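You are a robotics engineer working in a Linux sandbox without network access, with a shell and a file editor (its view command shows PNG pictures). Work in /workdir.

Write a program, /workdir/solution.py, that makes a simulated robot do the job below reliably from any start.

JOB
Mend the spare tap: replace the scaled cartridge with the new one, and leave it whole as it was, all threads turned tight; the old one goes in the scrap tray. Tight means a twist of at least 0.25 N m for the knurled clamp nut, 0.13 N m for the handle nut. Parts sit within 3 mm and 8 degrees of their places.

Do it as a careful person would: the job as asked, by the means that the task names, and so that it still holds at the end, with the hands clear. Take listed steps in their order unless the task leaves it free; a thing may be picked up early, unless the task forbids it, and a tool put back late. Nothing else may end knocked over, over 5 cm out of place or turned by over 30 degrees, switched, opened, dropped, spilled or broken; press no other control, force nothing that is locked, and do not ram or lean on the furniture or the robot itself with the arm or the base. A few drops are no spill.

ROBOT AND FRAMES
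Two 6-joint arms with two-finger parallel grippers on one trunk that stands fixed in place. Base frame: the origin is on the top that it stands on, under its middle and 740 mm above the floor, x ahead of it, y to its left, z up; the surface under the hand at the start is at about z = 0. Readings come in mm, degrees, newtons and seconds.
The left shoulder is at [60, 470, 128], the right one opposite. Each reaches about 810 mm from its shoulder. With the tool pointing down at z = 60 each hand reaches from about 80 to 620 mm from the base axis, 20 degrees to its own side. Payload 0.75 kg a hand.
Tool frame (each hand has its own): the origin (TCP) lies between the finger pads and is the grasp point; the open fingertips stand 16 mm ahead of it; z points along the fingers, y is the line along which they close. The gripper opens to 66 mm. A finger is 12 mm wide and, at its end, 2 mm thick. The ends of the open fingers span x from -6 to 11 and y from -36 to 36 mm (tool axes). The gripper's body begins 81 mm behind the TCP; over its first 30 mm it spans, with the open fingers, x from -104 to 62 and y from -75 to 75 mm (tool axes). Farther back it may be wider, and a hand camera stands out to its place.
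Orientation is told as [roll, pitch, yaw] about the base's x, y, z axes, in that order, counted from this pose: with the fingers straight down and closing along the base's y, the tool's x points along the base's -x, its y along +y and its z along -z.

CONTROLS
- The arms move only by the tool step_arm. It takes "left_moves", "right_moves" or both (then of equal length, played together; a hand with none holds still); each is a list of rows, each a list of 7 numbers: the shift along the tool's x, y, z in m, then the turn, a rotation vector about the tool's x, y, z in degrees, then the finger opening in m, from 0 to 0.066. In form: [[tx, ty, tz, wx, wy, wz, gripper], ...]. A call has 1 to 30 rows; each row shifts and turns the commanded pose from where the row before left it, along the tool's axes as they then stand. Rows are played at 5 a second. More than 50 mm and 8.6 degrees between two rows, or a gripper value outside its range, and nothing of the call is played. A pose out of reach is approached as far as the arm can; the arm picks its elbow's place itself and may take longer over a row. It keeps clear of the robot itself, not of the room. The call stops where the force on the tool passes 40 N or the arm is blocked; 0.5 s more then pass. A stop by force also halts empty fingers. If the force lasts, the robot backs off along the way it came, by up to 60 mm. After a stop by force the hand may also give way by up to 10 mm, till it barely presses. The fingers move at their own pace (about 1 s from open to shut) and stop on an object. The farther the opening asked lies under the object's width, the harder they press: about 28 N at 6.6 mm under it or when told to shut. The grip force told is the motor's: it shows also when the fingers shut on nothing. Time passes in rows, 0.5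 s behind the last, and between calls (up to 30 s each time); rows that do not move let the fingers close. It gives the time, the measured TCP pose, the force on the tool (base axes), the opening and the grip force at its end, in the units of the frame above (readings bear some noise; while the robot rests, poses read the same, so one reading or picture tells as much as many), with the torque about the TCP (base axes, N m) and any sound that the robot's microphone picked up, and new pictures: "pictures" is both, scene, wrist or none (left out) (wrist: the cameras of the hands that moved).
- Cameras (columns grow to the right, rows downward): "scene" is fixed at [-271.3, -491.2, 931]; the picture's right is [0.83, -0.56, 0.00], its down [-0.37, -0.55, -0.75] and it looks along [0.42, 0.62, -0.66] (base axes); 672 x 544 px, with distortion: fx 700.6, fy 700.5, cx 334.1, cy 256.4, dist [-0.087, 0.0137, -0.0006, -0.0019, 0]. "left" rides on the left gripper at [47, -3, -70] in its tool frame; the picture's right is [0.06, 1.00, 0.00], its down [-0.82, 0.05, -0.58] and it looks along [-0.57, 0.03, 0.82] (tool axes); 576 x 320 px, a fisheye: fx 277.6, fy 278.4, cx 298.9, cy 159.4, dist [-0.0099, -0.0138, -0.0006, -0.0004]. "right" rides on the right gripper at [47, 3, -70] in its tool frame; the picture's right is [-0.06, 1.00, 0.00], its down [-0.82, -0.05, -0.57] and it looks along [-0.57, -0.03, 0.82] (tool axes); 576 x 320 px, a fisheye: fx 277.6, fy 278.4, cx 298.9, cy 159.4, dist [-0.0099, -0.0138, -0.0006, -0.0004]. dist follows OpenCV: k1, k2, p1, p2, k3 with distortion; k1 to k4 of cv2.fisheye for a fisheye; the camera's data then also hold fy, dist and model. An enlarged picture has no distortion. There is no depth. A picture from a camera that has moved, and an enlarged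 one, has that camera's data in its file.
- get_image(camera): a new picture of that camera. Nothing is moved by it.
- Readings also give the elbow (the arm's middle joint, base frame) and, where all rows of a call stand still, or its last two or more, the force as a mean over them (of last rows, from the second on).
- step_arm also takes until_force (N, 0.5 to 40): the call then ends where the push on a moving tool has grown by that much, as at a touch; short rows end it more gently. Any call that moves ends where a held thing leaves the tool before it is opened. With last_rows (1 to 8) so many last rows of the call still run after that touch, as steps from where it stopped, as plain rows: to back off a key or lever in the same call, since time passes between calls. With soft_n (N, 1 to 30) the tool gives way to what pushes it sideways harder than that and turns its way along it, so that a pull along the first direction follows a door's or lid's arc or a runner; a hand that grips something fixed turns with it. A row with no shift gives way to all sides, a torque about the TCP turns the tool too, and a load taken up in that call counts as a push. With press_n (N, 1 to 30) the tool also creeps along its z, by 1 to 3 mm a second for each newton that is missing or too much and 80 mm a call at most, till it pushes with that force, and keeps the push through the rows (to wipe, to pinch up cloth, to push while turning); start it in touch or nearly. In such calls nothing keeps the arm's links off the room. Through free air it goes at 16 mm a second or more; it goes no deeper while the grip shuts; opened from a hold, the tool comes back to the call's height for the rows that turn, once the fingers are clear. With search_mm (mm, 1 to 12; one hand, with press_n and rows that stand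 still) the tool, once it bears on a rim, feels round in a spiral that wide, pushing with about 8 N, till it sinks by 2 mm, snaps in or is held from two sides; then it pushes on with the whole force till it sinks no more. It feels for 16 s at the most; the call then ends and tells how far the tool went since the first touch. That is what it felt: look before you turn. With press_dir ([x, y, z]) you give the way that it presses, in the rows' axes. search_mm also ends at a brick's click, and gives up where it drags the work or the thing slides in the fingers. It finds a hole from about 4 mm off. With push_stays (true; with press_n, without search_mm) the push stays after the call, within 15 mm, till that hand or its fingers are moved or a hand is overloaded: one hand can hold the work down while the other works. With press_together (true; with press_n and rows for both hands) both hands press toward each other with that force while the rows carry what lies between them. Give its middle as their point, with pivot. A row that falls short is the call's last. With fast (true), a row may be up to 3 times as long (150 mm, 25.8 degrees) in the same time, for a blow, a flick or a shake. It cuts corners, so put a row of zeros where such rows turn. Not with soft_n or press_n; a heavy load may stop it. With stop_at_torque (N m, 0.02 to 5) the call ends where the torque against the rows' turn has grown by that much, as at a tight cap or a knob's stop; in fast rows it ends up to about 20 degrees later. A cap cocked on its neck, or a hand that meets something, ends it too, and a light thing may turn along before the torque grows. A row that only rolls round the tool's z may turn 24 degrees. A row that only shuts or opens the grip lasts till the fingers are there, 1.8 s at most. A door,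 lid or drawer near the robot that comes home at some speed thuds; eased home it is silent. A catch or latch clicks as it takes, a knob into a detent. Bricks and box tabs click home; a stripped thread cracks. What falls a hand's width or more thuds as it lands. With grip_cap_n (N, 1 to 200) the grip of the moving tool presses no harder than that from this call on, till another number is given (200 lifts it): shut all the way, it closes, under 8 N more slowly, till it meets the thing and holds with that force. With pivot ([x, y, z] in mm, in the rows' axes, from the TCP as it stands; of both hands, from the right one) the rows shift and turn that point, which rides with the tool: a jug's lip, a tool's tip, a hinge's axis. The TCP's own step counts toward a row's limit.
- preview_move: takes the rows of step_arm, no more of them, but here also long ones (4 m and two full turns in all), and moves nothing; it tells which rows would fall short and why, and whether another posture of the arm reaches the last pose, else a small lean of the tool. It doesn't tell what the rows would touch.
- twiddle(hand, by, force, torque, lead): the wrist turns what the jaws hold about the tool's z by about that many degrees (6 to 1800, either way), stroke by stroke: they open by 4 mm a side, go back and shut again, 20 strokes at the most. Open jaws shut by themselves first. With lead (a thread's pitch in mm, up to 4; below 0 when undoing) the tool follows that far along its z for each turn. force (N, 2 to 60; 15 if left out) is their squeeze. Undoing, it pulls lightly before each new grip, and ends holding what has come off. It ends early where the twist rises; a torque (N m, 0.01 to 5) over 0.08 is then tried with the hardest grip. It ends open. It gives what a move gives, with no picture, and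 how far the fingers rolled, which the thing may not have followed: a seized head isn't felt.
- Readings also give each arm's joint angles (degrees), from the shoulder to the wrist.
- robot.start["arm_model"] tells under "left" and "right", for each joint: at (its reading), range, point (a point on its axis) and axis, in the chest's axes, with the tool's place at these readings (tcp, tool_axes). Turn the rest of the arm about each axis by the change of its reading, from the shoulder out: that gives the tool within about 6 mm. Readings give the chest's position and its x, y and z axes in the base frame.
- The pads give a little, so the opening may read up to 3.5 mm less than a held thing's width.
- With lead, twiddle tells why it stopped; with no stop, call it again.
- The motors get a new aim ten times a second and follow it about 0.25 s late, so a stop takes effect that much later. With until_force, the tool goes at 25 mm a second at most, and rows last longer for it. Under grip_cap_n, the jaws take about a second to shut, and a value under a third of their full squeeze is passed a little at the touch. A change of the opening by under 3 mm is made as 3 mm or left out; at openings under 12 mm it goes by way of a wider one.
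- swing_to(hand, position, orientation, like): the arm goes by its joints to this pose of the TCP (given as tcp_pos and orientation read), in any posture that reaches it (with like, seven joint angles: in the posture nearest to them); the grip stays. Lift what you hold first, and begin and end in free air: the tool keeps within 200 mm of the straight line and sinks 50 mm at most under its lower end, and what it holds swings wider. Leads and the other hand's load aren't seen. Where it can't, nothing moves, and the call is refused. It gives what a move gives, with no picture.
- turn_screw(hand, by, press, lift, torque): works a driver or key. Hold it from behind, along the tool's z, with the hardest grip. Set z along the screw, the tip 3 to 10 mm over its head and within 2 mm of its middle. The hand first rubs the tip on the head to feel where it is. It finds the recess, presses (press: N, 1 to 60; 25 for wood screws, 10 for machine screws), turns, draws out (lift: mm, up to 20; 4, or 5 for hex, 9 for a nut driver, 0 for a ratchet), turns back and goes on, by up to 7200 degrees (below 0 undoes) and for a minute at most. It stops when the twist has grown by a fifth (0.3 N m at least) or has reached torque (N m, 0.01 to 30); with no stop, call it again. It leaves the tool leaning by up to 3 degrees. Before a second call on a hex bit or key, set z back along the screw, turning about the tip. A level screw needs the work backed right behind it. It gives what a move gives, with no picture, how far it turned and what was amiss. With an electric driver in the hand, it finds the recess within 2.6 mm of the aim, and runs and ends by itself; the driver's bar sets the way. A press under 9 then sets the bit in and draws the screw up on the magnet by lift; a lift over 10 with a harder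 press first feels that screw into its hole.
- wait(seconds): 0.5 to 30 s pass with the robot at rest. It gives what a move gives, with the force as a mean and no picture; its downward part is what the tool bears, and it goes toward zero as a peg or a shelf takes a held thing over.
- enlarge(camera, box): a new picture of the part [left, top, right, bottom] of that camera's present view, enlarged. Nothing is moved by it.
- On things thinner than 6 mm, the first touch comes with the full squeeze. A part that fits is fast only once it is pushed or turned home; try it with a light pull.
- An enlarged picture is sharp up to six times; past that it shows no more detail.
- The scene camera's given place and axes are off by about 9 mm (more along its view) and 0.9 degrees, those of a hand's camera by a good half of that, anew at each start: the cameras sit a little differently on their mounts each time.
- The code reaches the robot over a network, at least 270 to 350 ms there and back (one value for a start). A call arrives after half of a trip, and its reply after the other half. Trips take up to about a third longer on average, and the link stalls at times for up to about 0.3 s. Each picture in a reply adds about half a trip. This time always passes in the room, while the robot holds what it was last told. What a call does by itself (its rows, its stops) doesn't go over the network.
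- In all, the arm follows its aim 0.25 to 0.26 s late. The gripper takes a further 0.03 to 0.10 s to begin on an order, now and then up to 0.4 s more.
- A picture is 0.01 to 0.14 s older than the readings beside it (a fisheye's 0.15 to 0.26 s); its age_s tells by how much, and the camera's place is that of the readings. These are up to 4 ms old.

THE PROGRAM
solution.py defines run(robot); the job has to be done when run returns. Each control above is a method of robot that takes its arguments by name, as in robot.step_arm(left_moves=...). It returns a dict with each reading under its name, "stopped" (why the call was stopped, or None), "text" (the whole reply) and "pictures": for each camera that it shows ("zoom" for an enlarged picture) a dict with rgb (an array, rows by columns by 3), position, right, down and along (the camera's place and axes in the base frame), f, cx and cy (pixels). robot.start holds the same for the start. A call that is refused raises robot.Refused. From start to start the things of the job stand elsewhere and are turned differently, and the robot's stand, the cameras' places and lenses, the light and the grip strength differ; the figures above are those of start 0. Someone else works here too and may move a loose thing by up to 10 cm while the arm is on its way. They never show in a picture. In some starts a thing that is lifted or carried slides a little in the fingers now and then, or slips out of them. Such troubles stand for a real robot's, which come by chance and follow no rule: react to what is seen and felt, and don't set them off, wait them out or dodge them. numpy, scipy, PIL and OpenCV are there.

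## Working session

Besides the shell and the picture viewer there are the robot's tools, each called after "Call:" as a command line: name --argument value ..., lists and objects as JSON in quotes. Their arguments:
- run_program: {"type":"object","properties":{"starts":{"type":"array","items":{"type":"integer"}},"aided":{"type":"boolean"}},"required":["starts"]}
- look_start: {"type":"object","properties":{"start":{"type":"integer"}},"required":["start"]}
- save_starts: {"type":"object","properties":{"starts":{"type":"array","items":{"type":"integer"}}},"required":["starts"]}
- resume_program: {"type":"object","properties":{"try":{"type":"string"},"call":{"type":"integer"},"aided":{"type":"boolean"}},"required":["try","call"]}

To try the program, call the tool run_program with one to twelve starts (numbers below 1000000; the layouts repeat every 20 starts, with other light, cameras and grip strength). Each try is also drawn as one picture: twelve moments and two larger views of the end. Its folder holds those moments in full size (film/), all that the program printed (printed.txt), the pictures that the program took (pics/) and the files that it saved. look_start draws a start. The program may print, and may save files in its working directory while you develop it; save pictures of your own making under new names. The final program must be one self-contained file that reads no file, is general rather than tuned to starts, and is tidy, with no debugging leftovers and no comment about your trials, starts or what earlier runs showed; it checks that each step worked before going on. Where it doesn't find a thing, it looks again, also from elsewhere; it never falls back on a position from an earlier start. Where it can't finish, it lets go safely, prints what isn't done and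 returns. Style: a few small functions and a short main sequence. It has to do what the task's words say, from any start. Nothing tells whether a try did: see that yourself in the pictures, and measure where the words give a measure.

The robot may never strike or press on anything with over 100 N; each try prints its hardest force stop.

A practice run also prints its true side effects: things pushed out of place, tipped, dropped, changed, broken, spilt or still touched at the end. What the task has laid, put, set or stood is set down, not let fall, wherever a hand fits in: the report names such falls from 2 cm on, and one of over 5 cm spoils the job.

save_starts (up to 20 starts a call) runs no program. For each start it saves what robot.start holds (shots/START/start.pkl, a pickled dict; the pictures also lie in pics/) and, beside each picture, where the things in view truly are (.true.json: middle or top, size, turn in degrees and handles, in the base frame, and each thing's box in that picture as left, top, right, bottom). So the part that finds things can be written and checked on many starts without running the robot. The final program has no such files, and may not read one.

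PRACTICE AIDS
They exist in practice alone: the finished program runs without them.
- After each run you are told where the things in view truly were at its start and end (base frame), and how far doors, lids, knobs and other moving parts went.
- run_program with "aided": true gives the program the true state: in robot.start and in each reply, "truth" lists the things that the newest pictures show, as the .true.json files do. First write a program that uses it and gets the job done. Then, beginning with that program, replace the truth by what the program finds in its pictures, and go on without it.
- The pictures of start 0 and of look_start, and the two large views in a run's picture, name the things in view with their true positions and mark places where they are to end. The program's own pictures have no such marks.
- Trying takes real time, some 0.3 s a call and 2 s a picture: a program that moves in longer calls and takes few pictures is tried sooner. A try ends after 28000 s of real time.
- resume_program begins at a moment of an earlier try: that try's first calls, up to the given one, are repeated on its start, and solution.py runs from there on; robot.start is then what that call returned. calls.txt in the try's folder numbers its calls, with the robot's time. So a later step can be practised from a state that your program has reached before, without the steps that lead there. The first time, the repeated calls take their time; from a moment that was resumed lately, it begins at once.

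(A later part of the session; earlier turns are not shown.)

```bash
cd /workdir && ls && ls dev && wc -l dev/c[0-9]*_*.py
```

```text
dev
pics
runs
shots
solution.py
start0
tmp
base.py
c1_geometry.py
c2_arm.py
c3_edges.py
c4_slab.py
c5_parts.py
c6_tap.py
c6a_room.py
c7_hand.py
c8_table.py
c9_job.py
dbg.py
dr.sh
e1.py
e10.py
e11.py
e12.py
e13.py
e14.py
e2.py
e3.py
e4.py
e5.py
e6.py
e7.py
e8.py
e9.py
ev.sh
fits.py
geo.py
mk.sh
off.py
old
out.sh
sfm.py
show.py
tr.py
v032
v035
v036
v037
  123 dev/c1_geometry.py
  222 dev/c2_arm.py
  160 dev/c3_edges.py
  121 dev/c4_slab.py
  133 dev/c5_parts.py
   99 dev/c6_tap.py
  108 dev/c6a_room.py
  212 dev/c7_hand.py
  313 dev/c8_table.py
   95 dev/c9_job.py
 1586 total
```

```bash
cd /workdir && cat dev/c1_geometry.py dev/c2_arm.py
```

```text
import contextlib
import functools
import itertools

import cv2
import numpy as np
from numpy.linalg import inv, norm
from scipy.optimize import least_squares
from scipy.spatial.transform import Rotation


class Trouble(Exception):
    """A step did not work."""


# ---------------------------------------------------------------- geometry (mm, degrees)

DOWN = np.diag([-1.0, 1.0, -1.0, 1.0])


def frame(x=0.0, y=0.0, z=0.0, rx=0.0, ry=0.0, rz=0.0):
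    """The 4 x 4 pose with this shift and this rotation vector."""
    pose = np.eye(4)
    pose[:3, :3] = cv2.Rodrigues(np.radians([rx, ry, rz]))[0]
    pose[:3, 3] = x, y, z
    return pose


def raised(pose, height):
    return frame(z=height) @ pose


def numbers(pose):
    """The shift and the rotation vector of a pose."""
    return np.r_[pose[:3, 3], Rotation.from_matrix(pose[:3, :3]).as_rotvec(degrees=True)]


def difference(pose, other):
    """The shift and the rotation vector that lead from the other pose to this one, in the base's axes."""
    return np.r_[pose[:3, 3] - other[:3, 3], numbers(pose @ inv(other))[3:]]


def from_axes(axes, origin):
    pose = np.eye(4)
    pose[:3, :3] = Rotation.from_matrix(np.array(axes, float).T).as_matrix()
    pose[:3, 3] = origin
    return pose


def apply(pose, points):
    return np.asarray(points, float) @ pose[:3, :3].T + pose[:3, 3]


def bearing(vector):
    return np.degrees(np.arctan2(vector[1], vector[0]))


def direction(angle):
    return np.array([np.cos(np.radians(angle)), np.sin(np.radians(angle))])


def heading(pose):
    return wrap(bearing(pose[:2, 1]) - 90)


def lean(pose):
    return np.degrees(np.arccos(min(1.0, abs(pose[2, 2]))))


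def wrap(angle, period=360.0):
    return (angle + period / 2) % period - period / 2


def hanging(x, y, z, yaw=0.0, pitch=0.0):
    """The tool pose with the fingers down, or pitched toward the bearing yaw, which the hand camera faces."""
    return frame(x, y, z, rz=yaw) @ DOWN @ frame(ry=-pitch)


class View:
    """A picture of the hand camera (a fisheye, or an enlargement without distortion) and the camera's pose."""

    def __init__(self, picture, pose=None, joints=None):
        self.rgb, self.lens, self.joints = picture.get("rgb"), picture, joints
        self.pose = from_axes([picture[k] for k in ("right", "down", "along")], picture["position"]) if pose is None else pose
        self.focal = np.array([picture["f"], picture.get("fy", picture["f"])])
        self.centre = np.array([picture["cx"], picture["cy"]])

    def project(self, points, pose=None):
        local = apply(inv(self.pose if pose is None else pose), points)
        flat, depth = local[..., :2], local[..., 2:]
        if "dist" in self.lens:
            off = norm(flat, axis=-1, keepdims=True) + 1e-9
            angle = np.arctan2(off, depth)
            flat = flat / off * angle * np.polyval([*self.lens["dist"][::-1], 1], np.minimum(angle, 1.5) ** 2)
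        else:
            flat = flat / np.maximum(depth, 1e-3)
        return flat * self.focal + self.centre

    def scale(self, place):
        """Pixels per mm at the origin of a pose."""
        return self.focal[0] / norm(place[:3, 3] - self.pose[:3, 3])

    def sights(self, pixels):
        """The directions of pixels in the camera's own axes."""
        flat = ((np.asarray(pixels, float) - self.centre) / self.focal).reshape(-1, 1, 2)
        if "dist" in self.lens:
            flat = cv2.fisheye.undistortPoints(flat, np.eye(3), np.array(self.lens["dist"], float))
        return np.c_[flat[:, 0], np.ones(len(flat))]

    def on_level(self, pixels, z):
        return meet_level(self.pose, self.sights(pixels), z)

    def plan(self, corner, size, z, step):
        """The picture as a plan of the level z; rows run along y."""
        x, y = np.meshgrid(corner[0] + step * np.arange(size[0]), corner[1] + step * np.arange(size[1]))
        pixels = self.project(np.dstack([x, y, np.full(x.shape, float(z))])).astype(np.float32)
        return cv2.remap(self.rgb, pixels[..., 0], pixels[..., 1], cv2.INTER_CUBIC)


def meet_level(camera, sights, z):
    rays = sights @ camera[:3, :3].T
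    return camera[:3, 3] + rays * ((z - camera[2, 3]) / rays[:, 2:])



# ---------------------------------------------------------------- the arm

JOINTS = [0, 1, 3, 4, 5, 6]
SAG = np.array([0, -0.7, -1.1, 0, 0.55, 0])              # aim minus angle, under the arm's own weight
FRICTION = np.array([0.12, 0.36, 0.3, 0.08, 0.1, 0.15])  # how far a joint trails its aim
OPEN = 66.0
TIPS = 16.0


class Arm:
    """The left arm, steered by its true pose: the readings, corrected by joint offsets that are found on the spot."""

    def __init__(self, robot):
        self.robot = robot
        model = robot.start["arm_model"]["left"]
        chest = from_axes(robot.start["chest axes"], robot.start["chest position"])
        self.home = np.array(model["at"])[JOINTS]
        self.limits = np.array(model["range"], float)[JOINTS]
        self.limits[2:5] = np.clip(self.limits[2:5], [[18], [-100], [8]], [[180], [100], [180]])
        self.points = apply(chest, np.array(model["point"])[JOINTS])
        self.axes = np.array(model["axis"])[JOINTS] @ chest[:3, :3].T
        self.axes /= norm(self.axes, axis=1, keepdims=True)
        self.tool = chest @ from_axes(model["tool_axes"], model["tcp"])
        self.shoulder = self.points[0, :2]
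        self.offsets = np.zeros(6)
        self.elbow_limit = 508.0    # in y: farther out, the elbow may meet the side wall
        self.opening = OPEN
        self.note(robot.start)
        self.aim = self.joints + SAG
        self.anchor()
        self.lens = {key: value for key, value in robot.start["pictures"]["left"].items() if key != "rgb"}
        self.mount = inv(self.pose) @ View(self.lens).pose

    def forward(self, joints):
        """The tool pose at these joint angles, its change per degree of each, and the elbow's place."""
        chain, points, axes = np.eye(4), [], []
        for point, axis, angle in zip(self.points, self.axes, joints - self.home):
            points.append(apply(chain, point))
            axes.append(chain[:3, :3] @ axis)
            turn = frame(0, 0, 0, *axis * angle)
            turn[:3, 3] = point - turn[:3, :3] @ point
            chain = chain @ turn
        pose = chain @ self.tool
        return pose, np.c_[np.radians(np.cross(axes, pose[:3, 3] - points)), axes].T, points[2]

    def inverse(self, goal, joints):
        for _ in range(40):
            pose, slopes, _ = self.forward(joints)
            miss = difference(goal, pose)
            if norm(miss) < 0.005:
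                return joints
            step = np.linalg.lstsq(slopes, miss, rcond=1e-4)[0]
            joints = joints + step / max(1.0, abs(step).max() / 25)
        raise Trouble("a pose is out of reach")

    def solve(self, goal, margin=0.0):
        """The joint readings at which the tool truly has this pose, so many degrees inside their limits."""
        waist = -self.outward(goal)
        joints = self.inverse(goal, np.array([waist, 0, 100, 0, 80, waist + heading(goal)])) - self.offsets
        joints[5] = wrap(joints[5])
        if (joints != joints.clip(*(self.limits + [margin, -margin]).T)).any() or self.forward(joints)[2][1] + 1.5 * margin > self.elbow_limit:
            raise Trouble("a pose is out of reach")
        return joints

    def reaches(self, goal):
        try:
            self.solve(goal, margin=4.0)
        except Trouble:
            return False
        return True

    def outward(self, pose):
        """The bearing of a place from the shoulder."""
        return bearing(pose[:2, 3] - self.shoulder)

    def note(self, reply):
        read = frame(*reply["left_tcp_pos"])
        read[:3, :3] = Rotation.from_euler("xyz", reply["left_orientation"], degrees=True).as_matrix()
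        self.joints = self.inverse(read @ DOWN, np.array(reply["left_joint angles"], float)[JOINTS])
        self.width = float(reply["left_grip_width"])
        self.force, self.moment = np.array(reply["left_contact_force"]), np.array(reply["left_moment"])
        self.reply = reply

    def pose_at(self, joints):
        return self.forward(joints + self.offsets)[0]

    @property
    def pose(self):
        return self.pose_at(self.joints)

    @property
    def planned(self):
        return self.pose_at(self.plan)

    def anchor(self):
        """Plans the next way from where the arm has truly got to."""
        self.plan = self.joints
        self.aim = self.joints + SAG + np.clip(self.aim - self.joints - SAG, -FRICTION, FRICTION)

    def send(self, rows, rest, **options):
        """Plays rows, and some more that stand still."""
        rows = rows + [[0, 0, 0, 0, 0, 0, self.opening / 1000]] * rest
        for first in range(0, len(rows), 30):
            self.note(self.robot.step_arm(left_moves=rows[first:first + 30], **options))
            if self.reply["stopped"]:
                self.aim = self.joints + SAG
                self.anchor()
                raise Trouble(f"the arm was stopped ({self.reply['stopped']})")

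    def play(self, aims, rest=1):
        """Runs through these joint aims, a row for each."""
        rows = []
        for aim in aims:
            step = numbers(inv(self.forward(self.aim)[0]) @ self.forward(aim)[0])
            rows.append([*(step[:3] / 1000).tolist(), *step[3:].tolist(), self.opening / 1000])
            self.aim = aim
        self.send(rows, rest)

    def line(self, goal, pace):
        """Joint angles along the way to a pose, about pace mm apart; it bends round the shoulder, to keep the elbow in."""
        start, turn = self.planned, self.solve(goal) - self.plan
        ends = np.array([[norm(pose[:2, 3] - self.shoulder), self.outward(pose), pose[2, 3]] for pose in (start, goal)])
        swing = abs(turn[5] - turn[0]) + abs(turn[3]) + abs(turn[1] + turn[2] + turn[4])
        count = int(max(norm(goal[:3, 3] - start[:3, 3]) / pace, swing / 6.5)) + 1
        way = []
        for share in np.arange(1, count + 1) / count:
            joints = self.plan + share * turn + self.offsets
            pose = self.forward(joints)[0]
            radius, angle, z = ends[0] + share * (ends[1] - ends[0])
            pose[:3, 3] = *self.shoulder + radius * direction(angle), z
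            way.append(self.inverse(pose, joints) - self.offsets)
        return way

    def glide(self, goal, pace=30.0, rest=1):
        """Carries the plan on to a pose, with each joint's aim led by its friction."""
        lead, last, aims = self.aim - self.plan - SAG, self.plan, []
        for self.plan in self.line(goal, pace):
            moving = abs(self.plan - last) > 0.04
            lead = np.where(moving, FRICTION * np.sign(self.plan - last), lead)
            last = np.where(moving, self.plan, last)
            aims.append(self.plan + SAG + lead)
        self.play(aims, rest)

    def move(self, goal, pace=30.0, rest=1):
        """Goes to a pose through free air."""
        self.anchor()
        self.glide(goal, pace, rest)

    def travel(self, goal, height, pace=30.0):
        """Goes up to a height, across, and down to a pose."""
        way = difference(goal, self.pose)
        if norm(way[:2]) > 15 or norm(way[3:]) > 20:
            if self.pose[2, 3] < height - 5:
                self.move(self.within_reach(frame(z=height - self.pose[2, 3]) @ self.pose), pace / 2)
            if goal[2, 3] < height - 5:
                self.move(self.within_reach(frame(z=height - goal[2, 3]) @ goal), pace)
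        self.move(goal, pace, rest=2)

    def within_reach(self, pose):
        """The pose, shifted toward the shoulder or away from it as far as it takes."""
        for shift in sorted(range(-200, 130, 10), key=abs):
            shifted = frame(*shift * direction(self.outward(pose))) @ pose
            if self.reaches(shifted):
                return shifted
        raise Trouble("a pose is out of reach")

    def settle(self, goal, point, within=0.35, pace=12.0):
        """Goes to a pose, then shakes the sticking wrist loose till a point of the tool stands right over its goal."""
        self.move(goal, pace)
        for attempt in range(30):
            miss = difference(self.pose @ point, goal @ point)
            if abs(miss[2]) > 1.0 + attempt / 30 or norm(miss[:2]) > 2.5 or norm(miss[3:5]) > 0.7 or abs(miss[5]) > 0.8:
                self.move(goal, pace)
            elif norm(miss[:2]) > within * (1 + attempt / 20):
                self.kick(-miss[:2], point, 0.6)
            else:
                break
        self.anchor()

    def kick(self, shift, point, share=1.0):
        """Shifts a point of the tool sideways by the two wrist joints, with a jerk that breaks their friction."""
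        here = self.pose @ point
        slopes = np.array([difference(self.pose_at(self.joints + step) @ point, here)[:2] for step in np.eye(6)[3:5]]).T
        step = np.r_[0, 0, 0, np.linalg.solve(slopes, shift), 0]
        step[abs(step) < 0.06] = 0
        self.plan = self.plan + share * step
        self.play([self.aim + share * step + 0.4 * np.sign(step), self.aim + share * step], rest=0)

    def stir(self, radius):
        """Circles and twists the aim a little, so that a part which bears on a rim slips in."""
        centre, angles = self.forward(self.aim)[0], np.arange(45, 721, 45)
        self.play([self.inverse(frame(*radius * np.sin(np.radians(angle / 4)) * direction(angle)) @ centre
                                @ frame(rz=5 * np.sin(np.radians(angle / 2))), self.aim) for angle in angles])

    def roll(self, angle, rise=0.0):
        """Turns the last joint alone, anticlockwise from above, while the tool follows a thread."""
        count = int(abs(angle) / 20) + 1
        row = [0, 0, -rise / count / 1000, 0, 0, -angle / count, self.opening / 1000]
        change = np.linalg.solve(self.forward(self.joints)[1], [0, 0, rise, 0, 0, 0]) + [0, 0, 0, 0, 0, angle]
        self.plan, self.aim = self.plan + change, self.aim + change
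        self.send([row] * count, rest=4)

    def grip(self, opening, force=200):
        self.opening = float(np.clip(opening, 0, OPEN))
        self.send([], rest=2, grip_cap_n=force)

    def look(self):
        picture = self.robot.get_image(camera="left")["pictures"]["left"]
        return View(picture, self.pose @ self.mount, self.joints)

    def zoom(self, box):
        picture = self.robot.enlarge(camera="left", box=[int(round(edge)) for edge in box])["pictures"]["zoom"]
        return View(picture, self.pose @ self.mount, self.joints)

    def zoom_on(self, points, margin=14):
        """An enlarged picture of these points."""
        pixels = View(self.lens, self.pose @ self.mount).project(points.reshape(-1, 3))
        half = np.clip(np.ptp(pixels, axis=0).max() / 2 + margin, 48, 159)
        middle = np.clip((pixels.min(axis=0) + pixels.max(axis=0)) / 2, half, [576 - half, 320 - half])
        return self.zoom([*middle - half, *middle + half])
```

```bash
cd /workdir && cat dev/c3_edges.py dev/c4_slab.py dev/c5_parts.py
```

```text
# ---------------------------------------------------------------- fitting outlines to pictures

def polyline(corners, spacing=0.7):
    """Short pieces (first point, second point) along a chain of corners."""
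    pieces = []
    for a, b in zip(np.array(corners, float)[:-1], np.array(corners, float)[1:]):
        count = int(norm(b - a) / spacing) + 1
        points = a + (b - a) * (np.arange(count)[:, None] + 0.5) / count
        pieces.append(np.stack([points, points + (b - a) / norm(b - a) * 0.05], axis=1))
    return np.concatenate(pieces)


def circle(radius, z):
    angles = np.linspace(0, 2 * np.pi, int(5 * radius) + 10, endpoint=False)[:, None] + [0, 0.002]
    return np.dstack([radius * np.cos(angles), radius * np.sin(angles), np.full(angles.shape, float(z))])


def sample(image, pixels):
    pixels = pixels.astype(np.float32)
    return cv2.remap(image, pixels[..., 0], pixels[..., 1], cv2.INTER_LINEAR, borderMode=cv2.BORDER_REPLICATE)


def across(view, pieces):
    """Where pieces of an outline lie in a picture, their normals there, and which of them are in it."""
    ends = view.project(pieces)
    pixels, along = ends[..., 0, :], ends[..., 1, :] - ends[..., 0, :]
    normals = along[..., ::-1] * [1, -1] / (norm(along, axis=-1, keepdims=True) + 1e-9)
    return pixels, normals, ((pixels > 3) & (pixels < np.array(view.rgb.shape[1::-1]) - 4)).all(axis=-1)


def tones(view):
    if not hasattr(view, "tones"):
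        view.tones = cv2.GaussianBlur(np.log(view.rgb.astype(np.float32) + 12), (0, 0), 1.0)
    return view.tones


def warmth(view):
    return cv2.GaussianBlur(tones(view)[..., 0] - tones(view)[..., 2], (0, 0), 1.5)


def nearest_edges(view, pieces, reach):
    """For each piece, the strongest edge within reach pixels: its place, its normal and a weight from 0 to 1."""
    pixels, normals, inside = across(view, pieces)
    steps = np.arange(-reach - 1, reach + 1.1, 0.5)
    line = pixels[:, None] + steps[:, None] * normals[:, None]
    side = normals[:, None, ::-1] * [1, -1]
    profile = sum(sample(tones(view), line + shift * side) for shift in (-1.5, 0, 1.5)) / 3
    slope = norm(profile[:, 2:] - profile[:, :-2], axis=2)
    left, mid, right = slope[:, :-2], slope[:, 1:-1], slope[:, 2:]
    peak = (mid >= left) & (mid > right)
    best = (np.minimum(mid, 0.15) * peak * np.exp(-0.5 * (steps[2:-2] / (0.7 * reach)) ** 2)).argmax(axis=1)
    left, mid, right, peak = (a[np.arange(len(best)), best] for a in (left, mid, right, peak))
    shift = steps[2:-2][best] + np.clip(0.25 * (right - left) / (2 * mid - left - right + 1e-9), -0.5, 0.5)
    return pixels + shift[:, None] * normals, normals, inside * peak * np.clip((mid - 0.012) / 0.05, 0, 1)


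def fit_edges(views, outlines, about, guess, spread):
    """Moves each view's outline, given in the frame about, onto edges; gives the six numbers and the share on edges."""
    guess = found = np.array(guess, float)
    prior = np.diag(np.array(spread, float) ** -2)

    def misses(values):
        return np.concatenate([((view.project(apply(about @ frame(*values), outline[:, 0])) - pixels) * normals).sum(axis=1)
                               for view, outline, (pixels, normals, _) in zip(views, outlines, edges)])
    scale = views[0].scale(about)
    close = max(1.2, 0.25 * scale)
    for reach in np.geomspace(np.clip(1.6 * scale, 3, 14), 2 * close, 4).round():
        edges = [nearest_edges(view, apply(about @ frame(*found), outline), reach) for view, outline in zip(views, outlines)]
        weights = np.concatenate([edge[2] for edge in edges])
        for _ in range(4):
            miss = misses(found)
            slopes = np.array([(misses(found + step) - miss) / 0.02 for step in 0.02 * np.eye(6)]).T
            trust = weights / (1 + (miss / (0.3 * reach)) ** 2) ** 2 / 8
            found = found - np.linalg.solve(slopes.T @ (trust[:, None] * slopes) + prior,
                                            slopes.T @ (trust * miss) + prior @ (found - guess))
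    return found, np.mean(weights * (abs(misses(found)) < close))


def best_guesses(views, outlines, about, spans, count):
    """Tries a grid of six numbers within spans; gives the few, well apart, whose outlines run best along edges."""
    step = max(1.0, 2.2 / views[0].scale(about))
    steps = step * np.r_[1, 1, 1, [np.degrees(1 / norm(outlines[0], axis=2).max())] * 3]
    ranges = [np.arange(-(span // size), span // size + 1) * size for span, size in zip(spans, steps)]
    grid = np.stack(np.meshgrid(*ranges), axis=-1).reshape(-1, 6)
    scores = np.zeros(len(grid))
    for view, outline in zip(views, outlines):
        gx, gy = cv2.Sobel(tones(view), -1, 1, 0) / 8, cv2.Sobel(tones(view), -1, 0, 1) / 8
        xx, yy, xy = (gx * gx).sum(axis=2), (gy * gy).sum(axis=2), (gx * gy).sum(axis=2)
        field = np.dstack([xx - yy, 2 * xy]) / (xx + yy + 0.015 ** 2)[..., None]
        field = cv2.GaussianBlur(field, (0, 0), 0.3 * step * view.scale(about))
        outline = outline[::len(outline) // 120 + 1]
        for chunk in np.array_split(np.arange(len(grid)), len(grid) // 2000 + 1):
            turns = Rotation.from_rotvec(grid[chunk, 3:], degrees=True).as_matrix()
            pieces = np.einsum("gij,pej->gpei", turns, outline) + grid[chunk, None, None, :3]
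            pixels, normals, inside = across(view, apply(about, pieces))
            along = sample(field, pixels) * np.dstack([normals[..., 0] ** 2 - normals[..., 1] ** 2, 2 * normals.prod(axis=2)])
            scores[chunk] += (along.sum(axis=2) * inside).mean(axis=1)
    best = []
    while len(best) < count and scores.max() > -np.inf:
        best.append(grid[scores.argmax()])
        scores[(abs(grid - best[-1]) < 2.5 * steps).all(axis=1)] = -np.inf
    return best


def fit_outline(views, outline, guess, about, spans, spread, count=4):
    """The pose near guess at which outline(eye) fits the views best, and its share on edges.

    The search reaches as far as spans along and round the axes of the frame about; spread tells how free each is.
    """
    outlines = [apply(inv(about) @ guess, outline(apply(inv(guess), view.pose[:3, 3]))) for view in views]
    starts = [np.zeros(6)] + (best_guesses(views, outlines, about, spans, count) if any(spans) else [])
    fits = [fit_edges(views, outlines, about, start, spread) for start in starts]
    found, share = max(fits, key=lambda fit: fit[1] + 0.03 * (fit is fits[0]))
    return about @ frame(*found) @ inv(about) @ guess, share


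class Shape:
    """A turned shape: barrels (radius, foot, top), further rims (radius, z), and the lines of a key that points to +y."""

    def __init__(self, barrels, rims, key=()):
        self.barrels, self.rims, self.key = barrels, rims, key
        self.radius, self.height = barrels[0][0], max(z for _, z in rims)

    def seen(self, pieces, eye):
        """The pieces that no barrel hides from the point eye."""
        points, rays = pieces[:, 0].T, (eye - pieces[:, 0]).T + 1e-9
        nearest = -(points[:2] * rays[:2]).sum(axis=0) / (rays[:2] ** 2).sum(axis=0)
        hidden = np.zeros(len(pieces), bool)
        for radius, foot, top in self.barrels:
            enters, leaves = np.sort(([[foot + 0.2], [top - 0.2]] - points[2]) / rays[2], axis=0).clip(0, 1)
            hidden |= (enters < leaves) & (norm(points[:2] + nearest.clip(enters, leaves) * rays[:2], axis=0) < radius - 0.15)
        return pieces[~hidden]

    def round(self, eye):
        """The round part of the outline, as seen from the point eye."""
        pieces = [circle(*rim) for rim in self.rims]
        for radius, foot, top in self.barrels:
            pieces += [circle(radius, foot), circle(radius, top)]
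            if norm(eye[:2]) > 1.5 * radius:
                for side in (-1, 1):
                    x, y = radius * direction(bearing(eye) + side * np.degrees(np.arccos(radius / norm(eye[:2]))))
                    pieces.append(polyline([(x, y, foot), (x, y, top)], 1.3))
        return self.seen(np.concatenate(pieces), eye)

    def keyed(self, _):
        return np.concatenate([polyline(chain) for chain in self.key])

    def whole(self, eye):
        return np.concatenate([self.round(eye), self.seen(self.keyed(eye), eye)]) if self.key else self.round(eye)

    def fit(self, views, guess, about, spans, spread):
        """Fits the body first, then turns the key into place; gives the pose and the share on edges."""
        body = self.round if spans[5] > 20 else self.whole
        pose, share = fit_outline(views, body, guess, about, [*spans[:5], 0], [*spread[:5], 0.01])
        if self.key and spans[5]:
            axis = pose @ frame(z=self.barrels[0][2])
            pose, _ = fit_outline(views, self.keyed, pose, axis, [0] * 5 + [spans[5]], [0.01] * 5 + [10])
            pose, share = fit_outline(views, self.whole, pose, pose @ inv(guess) @ about, [0] * 6, spread)
        return pose, share

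# ---------------------------------------------------------------- the granite slab as a calibration target

SLAB_TOP = 33.0
PLAN_STEP, PLAN_SIZE, PATCH = 0.5, 600, 14


class Slab:
    """The speckles of the tap's slab: they calibrate the arm and tell where the hand camera is."""

    def __init__(self, middle):
        self.corner = np.array(middle[:2]) - PLAN_STEP * PLAN_SIZE / 2
        self.height = SLAB_TOP
        self.patches = {}

    def grain(self, view):
        """A plan of the slab's level with even contrast, and where it shows speckles."""
        plan = view.plan(self.corner, (PLAN_SIZE, PLAN_SIZE), self.height, PLAN_STEP)
        grey = np.log(cv2.cvtColor(plan, cv2.COLOR_RGB2GRAY).astype(np.float32) + 15)
        detail = cv2.GaussianBlur(grey, (0, 0), 1) - cv2.GaussianBlur(grey, (0, 0), 5)
        busy = cv2.blur((abs(detail) > 0.035).astype(np.float32), (2 * PATCH + 1,) * 2)
        whole = cv2.erode(plan.max(axis=2), np.ones((2 * PATCH + 9,) * 2)) > 0
        return detail / np.sqrt(cv2.GaussianBlur(detail ** 2, (0, 0), 8) + 1e-3), (busy > 0.55) & whole

    def middle(self, view):
        """The middle of the largest speckled patch in a view, or None."""
        count, _, stats, centres = cv2.connectedComponentsWithStats(self.grain(view)[1].astype(np.uint8))
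        if count > 1 and stats[1:, 4].max() * PLAN_STEP ** 2 > 3000:
            return self.points(centres[1 + stats[1:, 4].argmax()])[0, :2]

    def cut(self, view, spacing):
        grain, speckled = self.grain(view)
        spots = range(60, PLAN_SIZE - 60, spacing)
        return {(x, y): grain[y - PATCH:y + PATCH + 1, x - PATCH:x + PATCH + 1] for x in spots for y in spots if speckled[y, x]}

    def points(self, cells):
        cells = np.array(cells, float).reshape(-1, 2)
        return np.c_[self.corner + PLAN_STEP * cells, np.full(len(cells), self.height)]

    @staticmethod
    def match(patches, grain, reach):
        """The cells of the patches that are found in a plan, where they are found, and how well."""
        cells, places, scores = [], [], []
        for (x, y), patch in patches.items():
            half = PATCH + reach
            score = cv2.matchTemplate(grain[y - half:y + half + 1, x - half:x + half + 1], patch, cv2.TM_CCOEFF_NORMED)
            row, column = np.unravel_index(score.argmax(), score.shape)
            if score[row, column] > 0.72 and 0 < min(row, column) and max(row, column) < 2 * reach:
                peaks = score[row, column - 1:column + 2], score[row - 1:row + 2, column]
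                fine = [(c - a) / (4 * b - 2 * a - 2 * c + 1e-9) for a, b, c in peaks]
                cells.append((x, y))
                places.append((x + column - reach + fine[0], y + row - reach + fine[1]))
                scores.append(score[row, column])
        return cells, places, scores

    def pairs(self, views, reach, spacing):
        grains = [self.grain(view)[0] for view in views]
        for i, view in enumerate(views):
            patches = self.cut(view, spacing)
            for k in range(i + 1, len(views)):
                cells, places, _ = self.match(patches, grains[k], reach)
                if len(cells) >= 8:
                    yield (i, view.sights(view.project(self.points(cells))),
                           k, views[k].sights(views[k].project(self.points(places))))

    def calibrate(self, arm, views):
        """Finds the joint offsets and the camera mount with which all views show the speckles in the same places."""
        mount, spread = arm.mount, np.r_[0.3, 0.3, 6, 6, 6, 3, 3, 0.7, 0.7, 5, np.tile([0.25] * 3 + [0.06] * 3, len(views))]
        found = np.zeros(len(spread))

        def cameras(values):
            arm.offsets = np.r_[0, values[:5]]
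            arm.mount = frame(*values[5:7], 0, *values[7:9]) @ mount
            self.height = SLAB_TOP + values[9]
            return [arm.pose_at(view.joints) @ arm.mount @ frame(*play) for view, play in zip(views, values[10:].reshape(-1, 6))]

        def misses(values):
            poses = cameras(values)
            return np.concatenate([(meet_level(poses[i], a, self.height) - meet_level(poses[k], b, self.height))[:, :2]
                                   for i, a, k, b in pairs])
        for reach, spacing, scales in ((44, 28, (10, 3, 1, 0.5)), (8, 14, (0.5, 0.2, 0.1))):
            pairs = list(self.pairs(views, reach, spacing))
            if len(pairs) < len(views):
                raise Trouble("too few views show the tap's slab")
            for scale in scales:
                miss = misses(found)
                trust = np.repeat(1 / (1 + (norm(miss, axis=1) / scale) ** 2) ** 2, 2) / max(scale, 0.2) ** 2
                slopes = np.array([(misses(found + step) - miss).ravel() / 0.01 for step in 0.01 * np.eye(len(found))]).T
                found = found - np.linalg.solve(slopes.T @ (trust[:, None] * slopes) + np.diag(spread ** -2.0),
                                                slopes.T @ (trust * miss.ravel()) + found / spread ** 2)
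            for view, pose in zip(views, cameras(found)):
                view.pose = pose
        if np.median(norm(misses(found), axis=1)) > 0.25:
            raise Trouble("the arm could not be calibrated")
        self.keep(views)

    def keep(self, views):
        """Keeps, for each cell, the patch that the other views confirm best."""
        grains, best = [self.grain(view)[0] for view in views], {}
        for i, view in enumerate(views):
            patches, support = self.cut(view, 12), {}
            for grain in grains[:i] + grains[i + 1:]:
                for cell, _, score in zip(*self.match(patches, grain, 2)):
                    support[cell] = support.get(cell, 0) + (score - 0.7) ** 2
            for cell, score in support.items():
                if score > best.get(cell, 0.03):
                    best[cell], self.patches[cell] = score, patches[cell]

    def locate(self, picture, guess):
        """The pose of a picture's camera as the speckles tell it, or None."""
        view = View(picture, guess)
        for reach in (24, 4):
            cells, places, _ = self.match(self.patches, self.grain(view)[0], reach)
            if len(cells) < 25:
                return None
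            points, pixels, guess = self.points(cells), view.project(self.points(places)), view.pose
            fit = least_squares(lambda step: (view.project(points, guess @ frame(*step)) - pixels).ravel(),
                                np.zeros(6), loss="soft_l1", f_scale=0.1)
            view.pose = guess @ frame(*fit.x)
        return view.pose if np.median(abs(fit.fun)) < 0.3 else None



# ---------------------------------------------------------------- the parts of the tap

PINCH, TIP = frame(z=TIPS - 3), frame(x=3.3, z=TIPS)
ALL_ROUND = range(0, 360, 15)
PITCHES = (0, 15, -15, 25, -25, 35, -35, 50, -40, 70, -70, 90, -90, 115, -110, 140, -130, 160, -155, 180)


def bar(half_width, near, far, z):
    return [(-half_width, near, z), (-half_width, far, z), (half_width, far, z), (half_width, near, z)]


def square(half_width, near, far, z):
    return bar(half_width, near, far, z) + [(-half_width, near, z)]


class Part(Shape):
    """A part, with its origin under its foot.

    seat and mouth: how high the foot is on the tap when home, and when it first meets its guide.
    tips and yaw: how far above the foot, and from which side, the fingertips take it to fit it.
    spot: where its middle waits, and its yaw there, in the tap's frame.
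    thread: its pitch, its length and the twist that makes it tight.
    tilts: the turns about x and y with which it can rest on the table, upright first.
    stances: those with which it is set down, if they differ; from the slanted ones it tips upright when let go.
    juts: blocks round what may stand in the fingers' way.
    pose is where it was last known to be, and held its pose in the tool's frame while it is in the fingers.
    """

    steep, askew = 0.55, 0.17    # how far the tool must point down, and the line between the fingers may be off the level

    def __init__(self, name, shape, seat, mouth, tips, spot, yaw=90, thread=None, tilts=((0, 0), (0, 90), (0, 180)), stances=(), juts=()):
        super().__init__(*shape)
        self.name, self.seat, self.mouth, self.tips, self.spot, self.thread = name, seat, mouth, tips, spot, thread
        self.width = self.girth = 2 * max(radius for radius, foot, top in self.barrels if foot < tips < top)
        self.loose = thread[1] if thread else 0
        self.grasp = hanging(0, 0, tips + TIPS, yaw)
        self.juts, self.blocks = list(juts), [((0, 0, 0), (0, 0, top + 2), radius) for radius, _, top in self.barrels] + list(juts)
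        self.points = np.concatenate([self.round(np.array([0, 0, 900])), circle(self.radius, 0), *map(polyline, self.key)])[:, 0]
        self.middle = frame(*(self.points.min(axis=0) + self.points.max(axis=0)) / 2)
        self.over = self.middle @ frame(ry=180) @ inv(self.middle)
        self.rests, self.stances = ([self.lying(*tilt) for tilt in group] for group in (tilts, stances or tilts))
        self.pose = self.held = None

    def lying(self, rx, ry):
        """The pose, so turned, in which the part touches the table with its middle over the origin."""
        pose = frame(rx=rx) @ frame(ry=ry) @ inv(self.middle)
        return raised(pose, -apply(pose, self.points)[:, 2].min())

    def span(self, _):
        """How wide the part is between the fingers at a grasp."""
        return self.girth

    def leaning(self, yaw, pitch):
        """A grasp with the fingers leaning from the part's axis toward the bearing yaw."""
        return hanging(0, 0, self.tips + 3, yaw, pitch) @ frame(x=-3 * abs(np.sin(np.radians(pitch))), z=3 - TIPS)

    def turned(self, pose, grasp, turns):
        """The pairs (pose, grasp) in which a grasp is turned about the part's axis; a round part has no yaw of its own."""
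        return [(pose, frame(rz=turn) @ grasp) if self.key else (pose @ frame(rz=turn), grasp) for turn in turns]

    def ways(self, pose):
        """All pairs (pose, grasp) by which the part might be taken."""
        return [way for pitch in PITCHES for way in self.turned(pose, self.leaning(0, pitch), ALL_ROUND)]

    def allows(self, tool):
        """Tells whether a tool pose points down enough to take the part or set it down."""
        return bool(-tool[2, 2] > self.steep and abs(tool[2, 1]) < self.askew)

    def carried(self, _, grasp):
        """What a grasp of the part in some pose becomes once the part is lifted."""
        return grasp

    def best_stance(self, pose, grasp):
        """How upright, from -1 to 1, the part can be set down if it is taken so."""
        return max([rest[2, 2] for rest in self.stances if self.allows(rest @ self.carried(pose, grasp))], default=-1)


class Handle(Part):
    """The handle. To be turned upright, it is let hang by its lever, stood on its hub's rim and let tip."""

    steep, askew = 0.4, 0.85

    def span(self, grasp):
        return self.girth if grasp[1, 3] < 40 else 18 if abs(grasp[0, 1]) > 0.5 else 9

    def ways(self, pose):
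        levers = [frame(y=72, z=14.7, ry=face) @ hanging(0, 0, 0, -90, pitch) @ frame(x=-3, z=3 - TIPS - 0.08 * pitch)
                  for face in (0, 90, 180, 270) for pitch in (0, 25)]
        return super().ways(pose) + [(pose, grasp) for grasp in levers]

    def carried(self, pose, grasp):
        droop = 68 - np.degrees(np.arcsin(pose[2, 1]))
        return grasp @ PINCH @ frame(ry=-droop) @ inv(PINCH) if grasp[1, 3] > 40 and pose[2, 2] < 0.5 else grasp

    def keyed(self, eye):
        """The outline of the lever's face that is turned to the eye; from below, of the hub's socket too."""
        if abs(eye[0]) > abs(eye[2]):
            return polyline([(7 * np.sign(eye[0]), y, z) for y, z in ((18, 11.5), (84, 11.5), (84, 18.3), (18, 18.3))])
        return super().keyed(eye) if eye[2] > 0 else np.r_[polyline(bar(8, 18, 83.7, 10.3)), polyline(square(4.6, -4.6, 4.6, 0), 0.2)]

    def skin(self):
        """Evenly spread points of the surface, from the middle, and their normals."""
        pairs = [(rim + (0, 0, z), rim / 17) for rim in circle(17, 0)[::4, 0] for z in (4, 11, 18)]
        for side in (-1, 1):
            pairs += [((x, y, 11 + 11 * side), (0, 0, side)) for x, y in np.mgrid[-13.5:14:5.4, -13.5:14:5.4].T.reshape(-1, 2) if x * x + y * y < 256]
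            pairs += [((x, y, 15 + 4.5 * side), (0, 0, side)) for x in (-5, 0, 5) for y in range(21, 84, 6)]
            pairs += [((7.7 * side, y, z), (side, 0, 0)) for z in (13, 17) for y in range(21, 84, 6)]
        points, normals = np.array(pairs, float).transpose(1, 0, 2)
        return points - self.middle[:3, 3], normals


LUG = [bar(3.4, 15, 19, 31.1)] + [[(x, 19, 21), (x, 19, 31.1)] for x in (-3.4, 3.4)]
STEM = [square(4.2, -4.2, 4.2, 68.7)] + [[(x, y, 49.4), (x, y, 68.7)] for x in (-4.2, 4.2) for y in (-4.2, 4.2)]
CARTRIDGE = [(14.8, 1.2, 31.1), (10.4, 31.1, 47.4), (2.5, 68.7, 80.8)], [(9, 49.4), (1.4, 82)], LUG + STEM
HANDLE_NUT = Part("handle nut", ([(10.8, 0, 10.9), (10.55, 10.9, 15.9)], [(8.6, 18), (2.5, 0)]), 165.3, 174, 6.5, (12, 290, -90),
                  thread=(1.0, 3.2, 0.13))
HANDLE = Handle("handle", ([(17, 0, 21)], [(16, 22), (2.7, 22)], [bar(7.7, 19, 82, 19)]), 143.3, 160.7, 7, (-205, 25, -40),
                tilts=((-8, 0), (-6, 90), (-6, -90), (-2, 180)), stances=((-8, 0), (20, 0), (32, 0), (44, 0), (56, 0), (-2, 180)),
                juts=[((-7.7, 17, 9), (7.7, 84, 21), 0), ((0, 0, 0), (0, 0, 22), 17)])
DOME = Part("dome cover", ([(27.25, 0, 47.7)], [(23.75, 51.2), (11.8, 51.2), (25, 0)]), 92, 128, 26, (48, 330, -90))
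RING = Part("stop ring", ([(16.9, 0, 10.3)], [(11.1, 10.3), (11.1, 0)]), 127.4, 141, 3.5, (-18, 246, -90), tilts=[(0, 0)])
CLAMP_NUT = Part("clamp nut", ([(23.7, 0, 20.3)], [(22.7, 21.3), (11, 21.3), (20.3, 0)]), 106.2, 124, 9, (-135, 15, -15),
                 thread=(1.5, 5.1, 0.25), stances=((0, 0), (0, 45), (0, -45), (0, 90), (0, 180)))
OLD, NEW = (Part(name, CARTRIDGE, 92, 117, 35.5, (-125, -50, 0), yaw=-90, tilts=((0, 0), (0, 90)),
                 juts=[((0, 0, 0), (0, 0, 31), 14.8)])
            for name in ("old cartridge", "new cartridge"))
COVERS = (HANDLE_NUT, HANDLE, DOME, RING, CLAMP_NUT)
PARTS = (*COVERS, OLD, NEW)
WHOLE_TAP = Shape([(27.25, 92, 139.7), (17, 143.3, 164.3), (10.8, 165.3, 181.2)], [(23.75, 143.2), (16, 165.3), (8.6, 183.3)],
                  [bar(7.7, 19, 82, 162.3)])
TAP_ON_SLAB = Shape(WHOLE_TAP.barrels, WHOLE_TAP.rims, WHOLE_TAP.key + [square(70, -80, 120, SLAB_TOP)])
```

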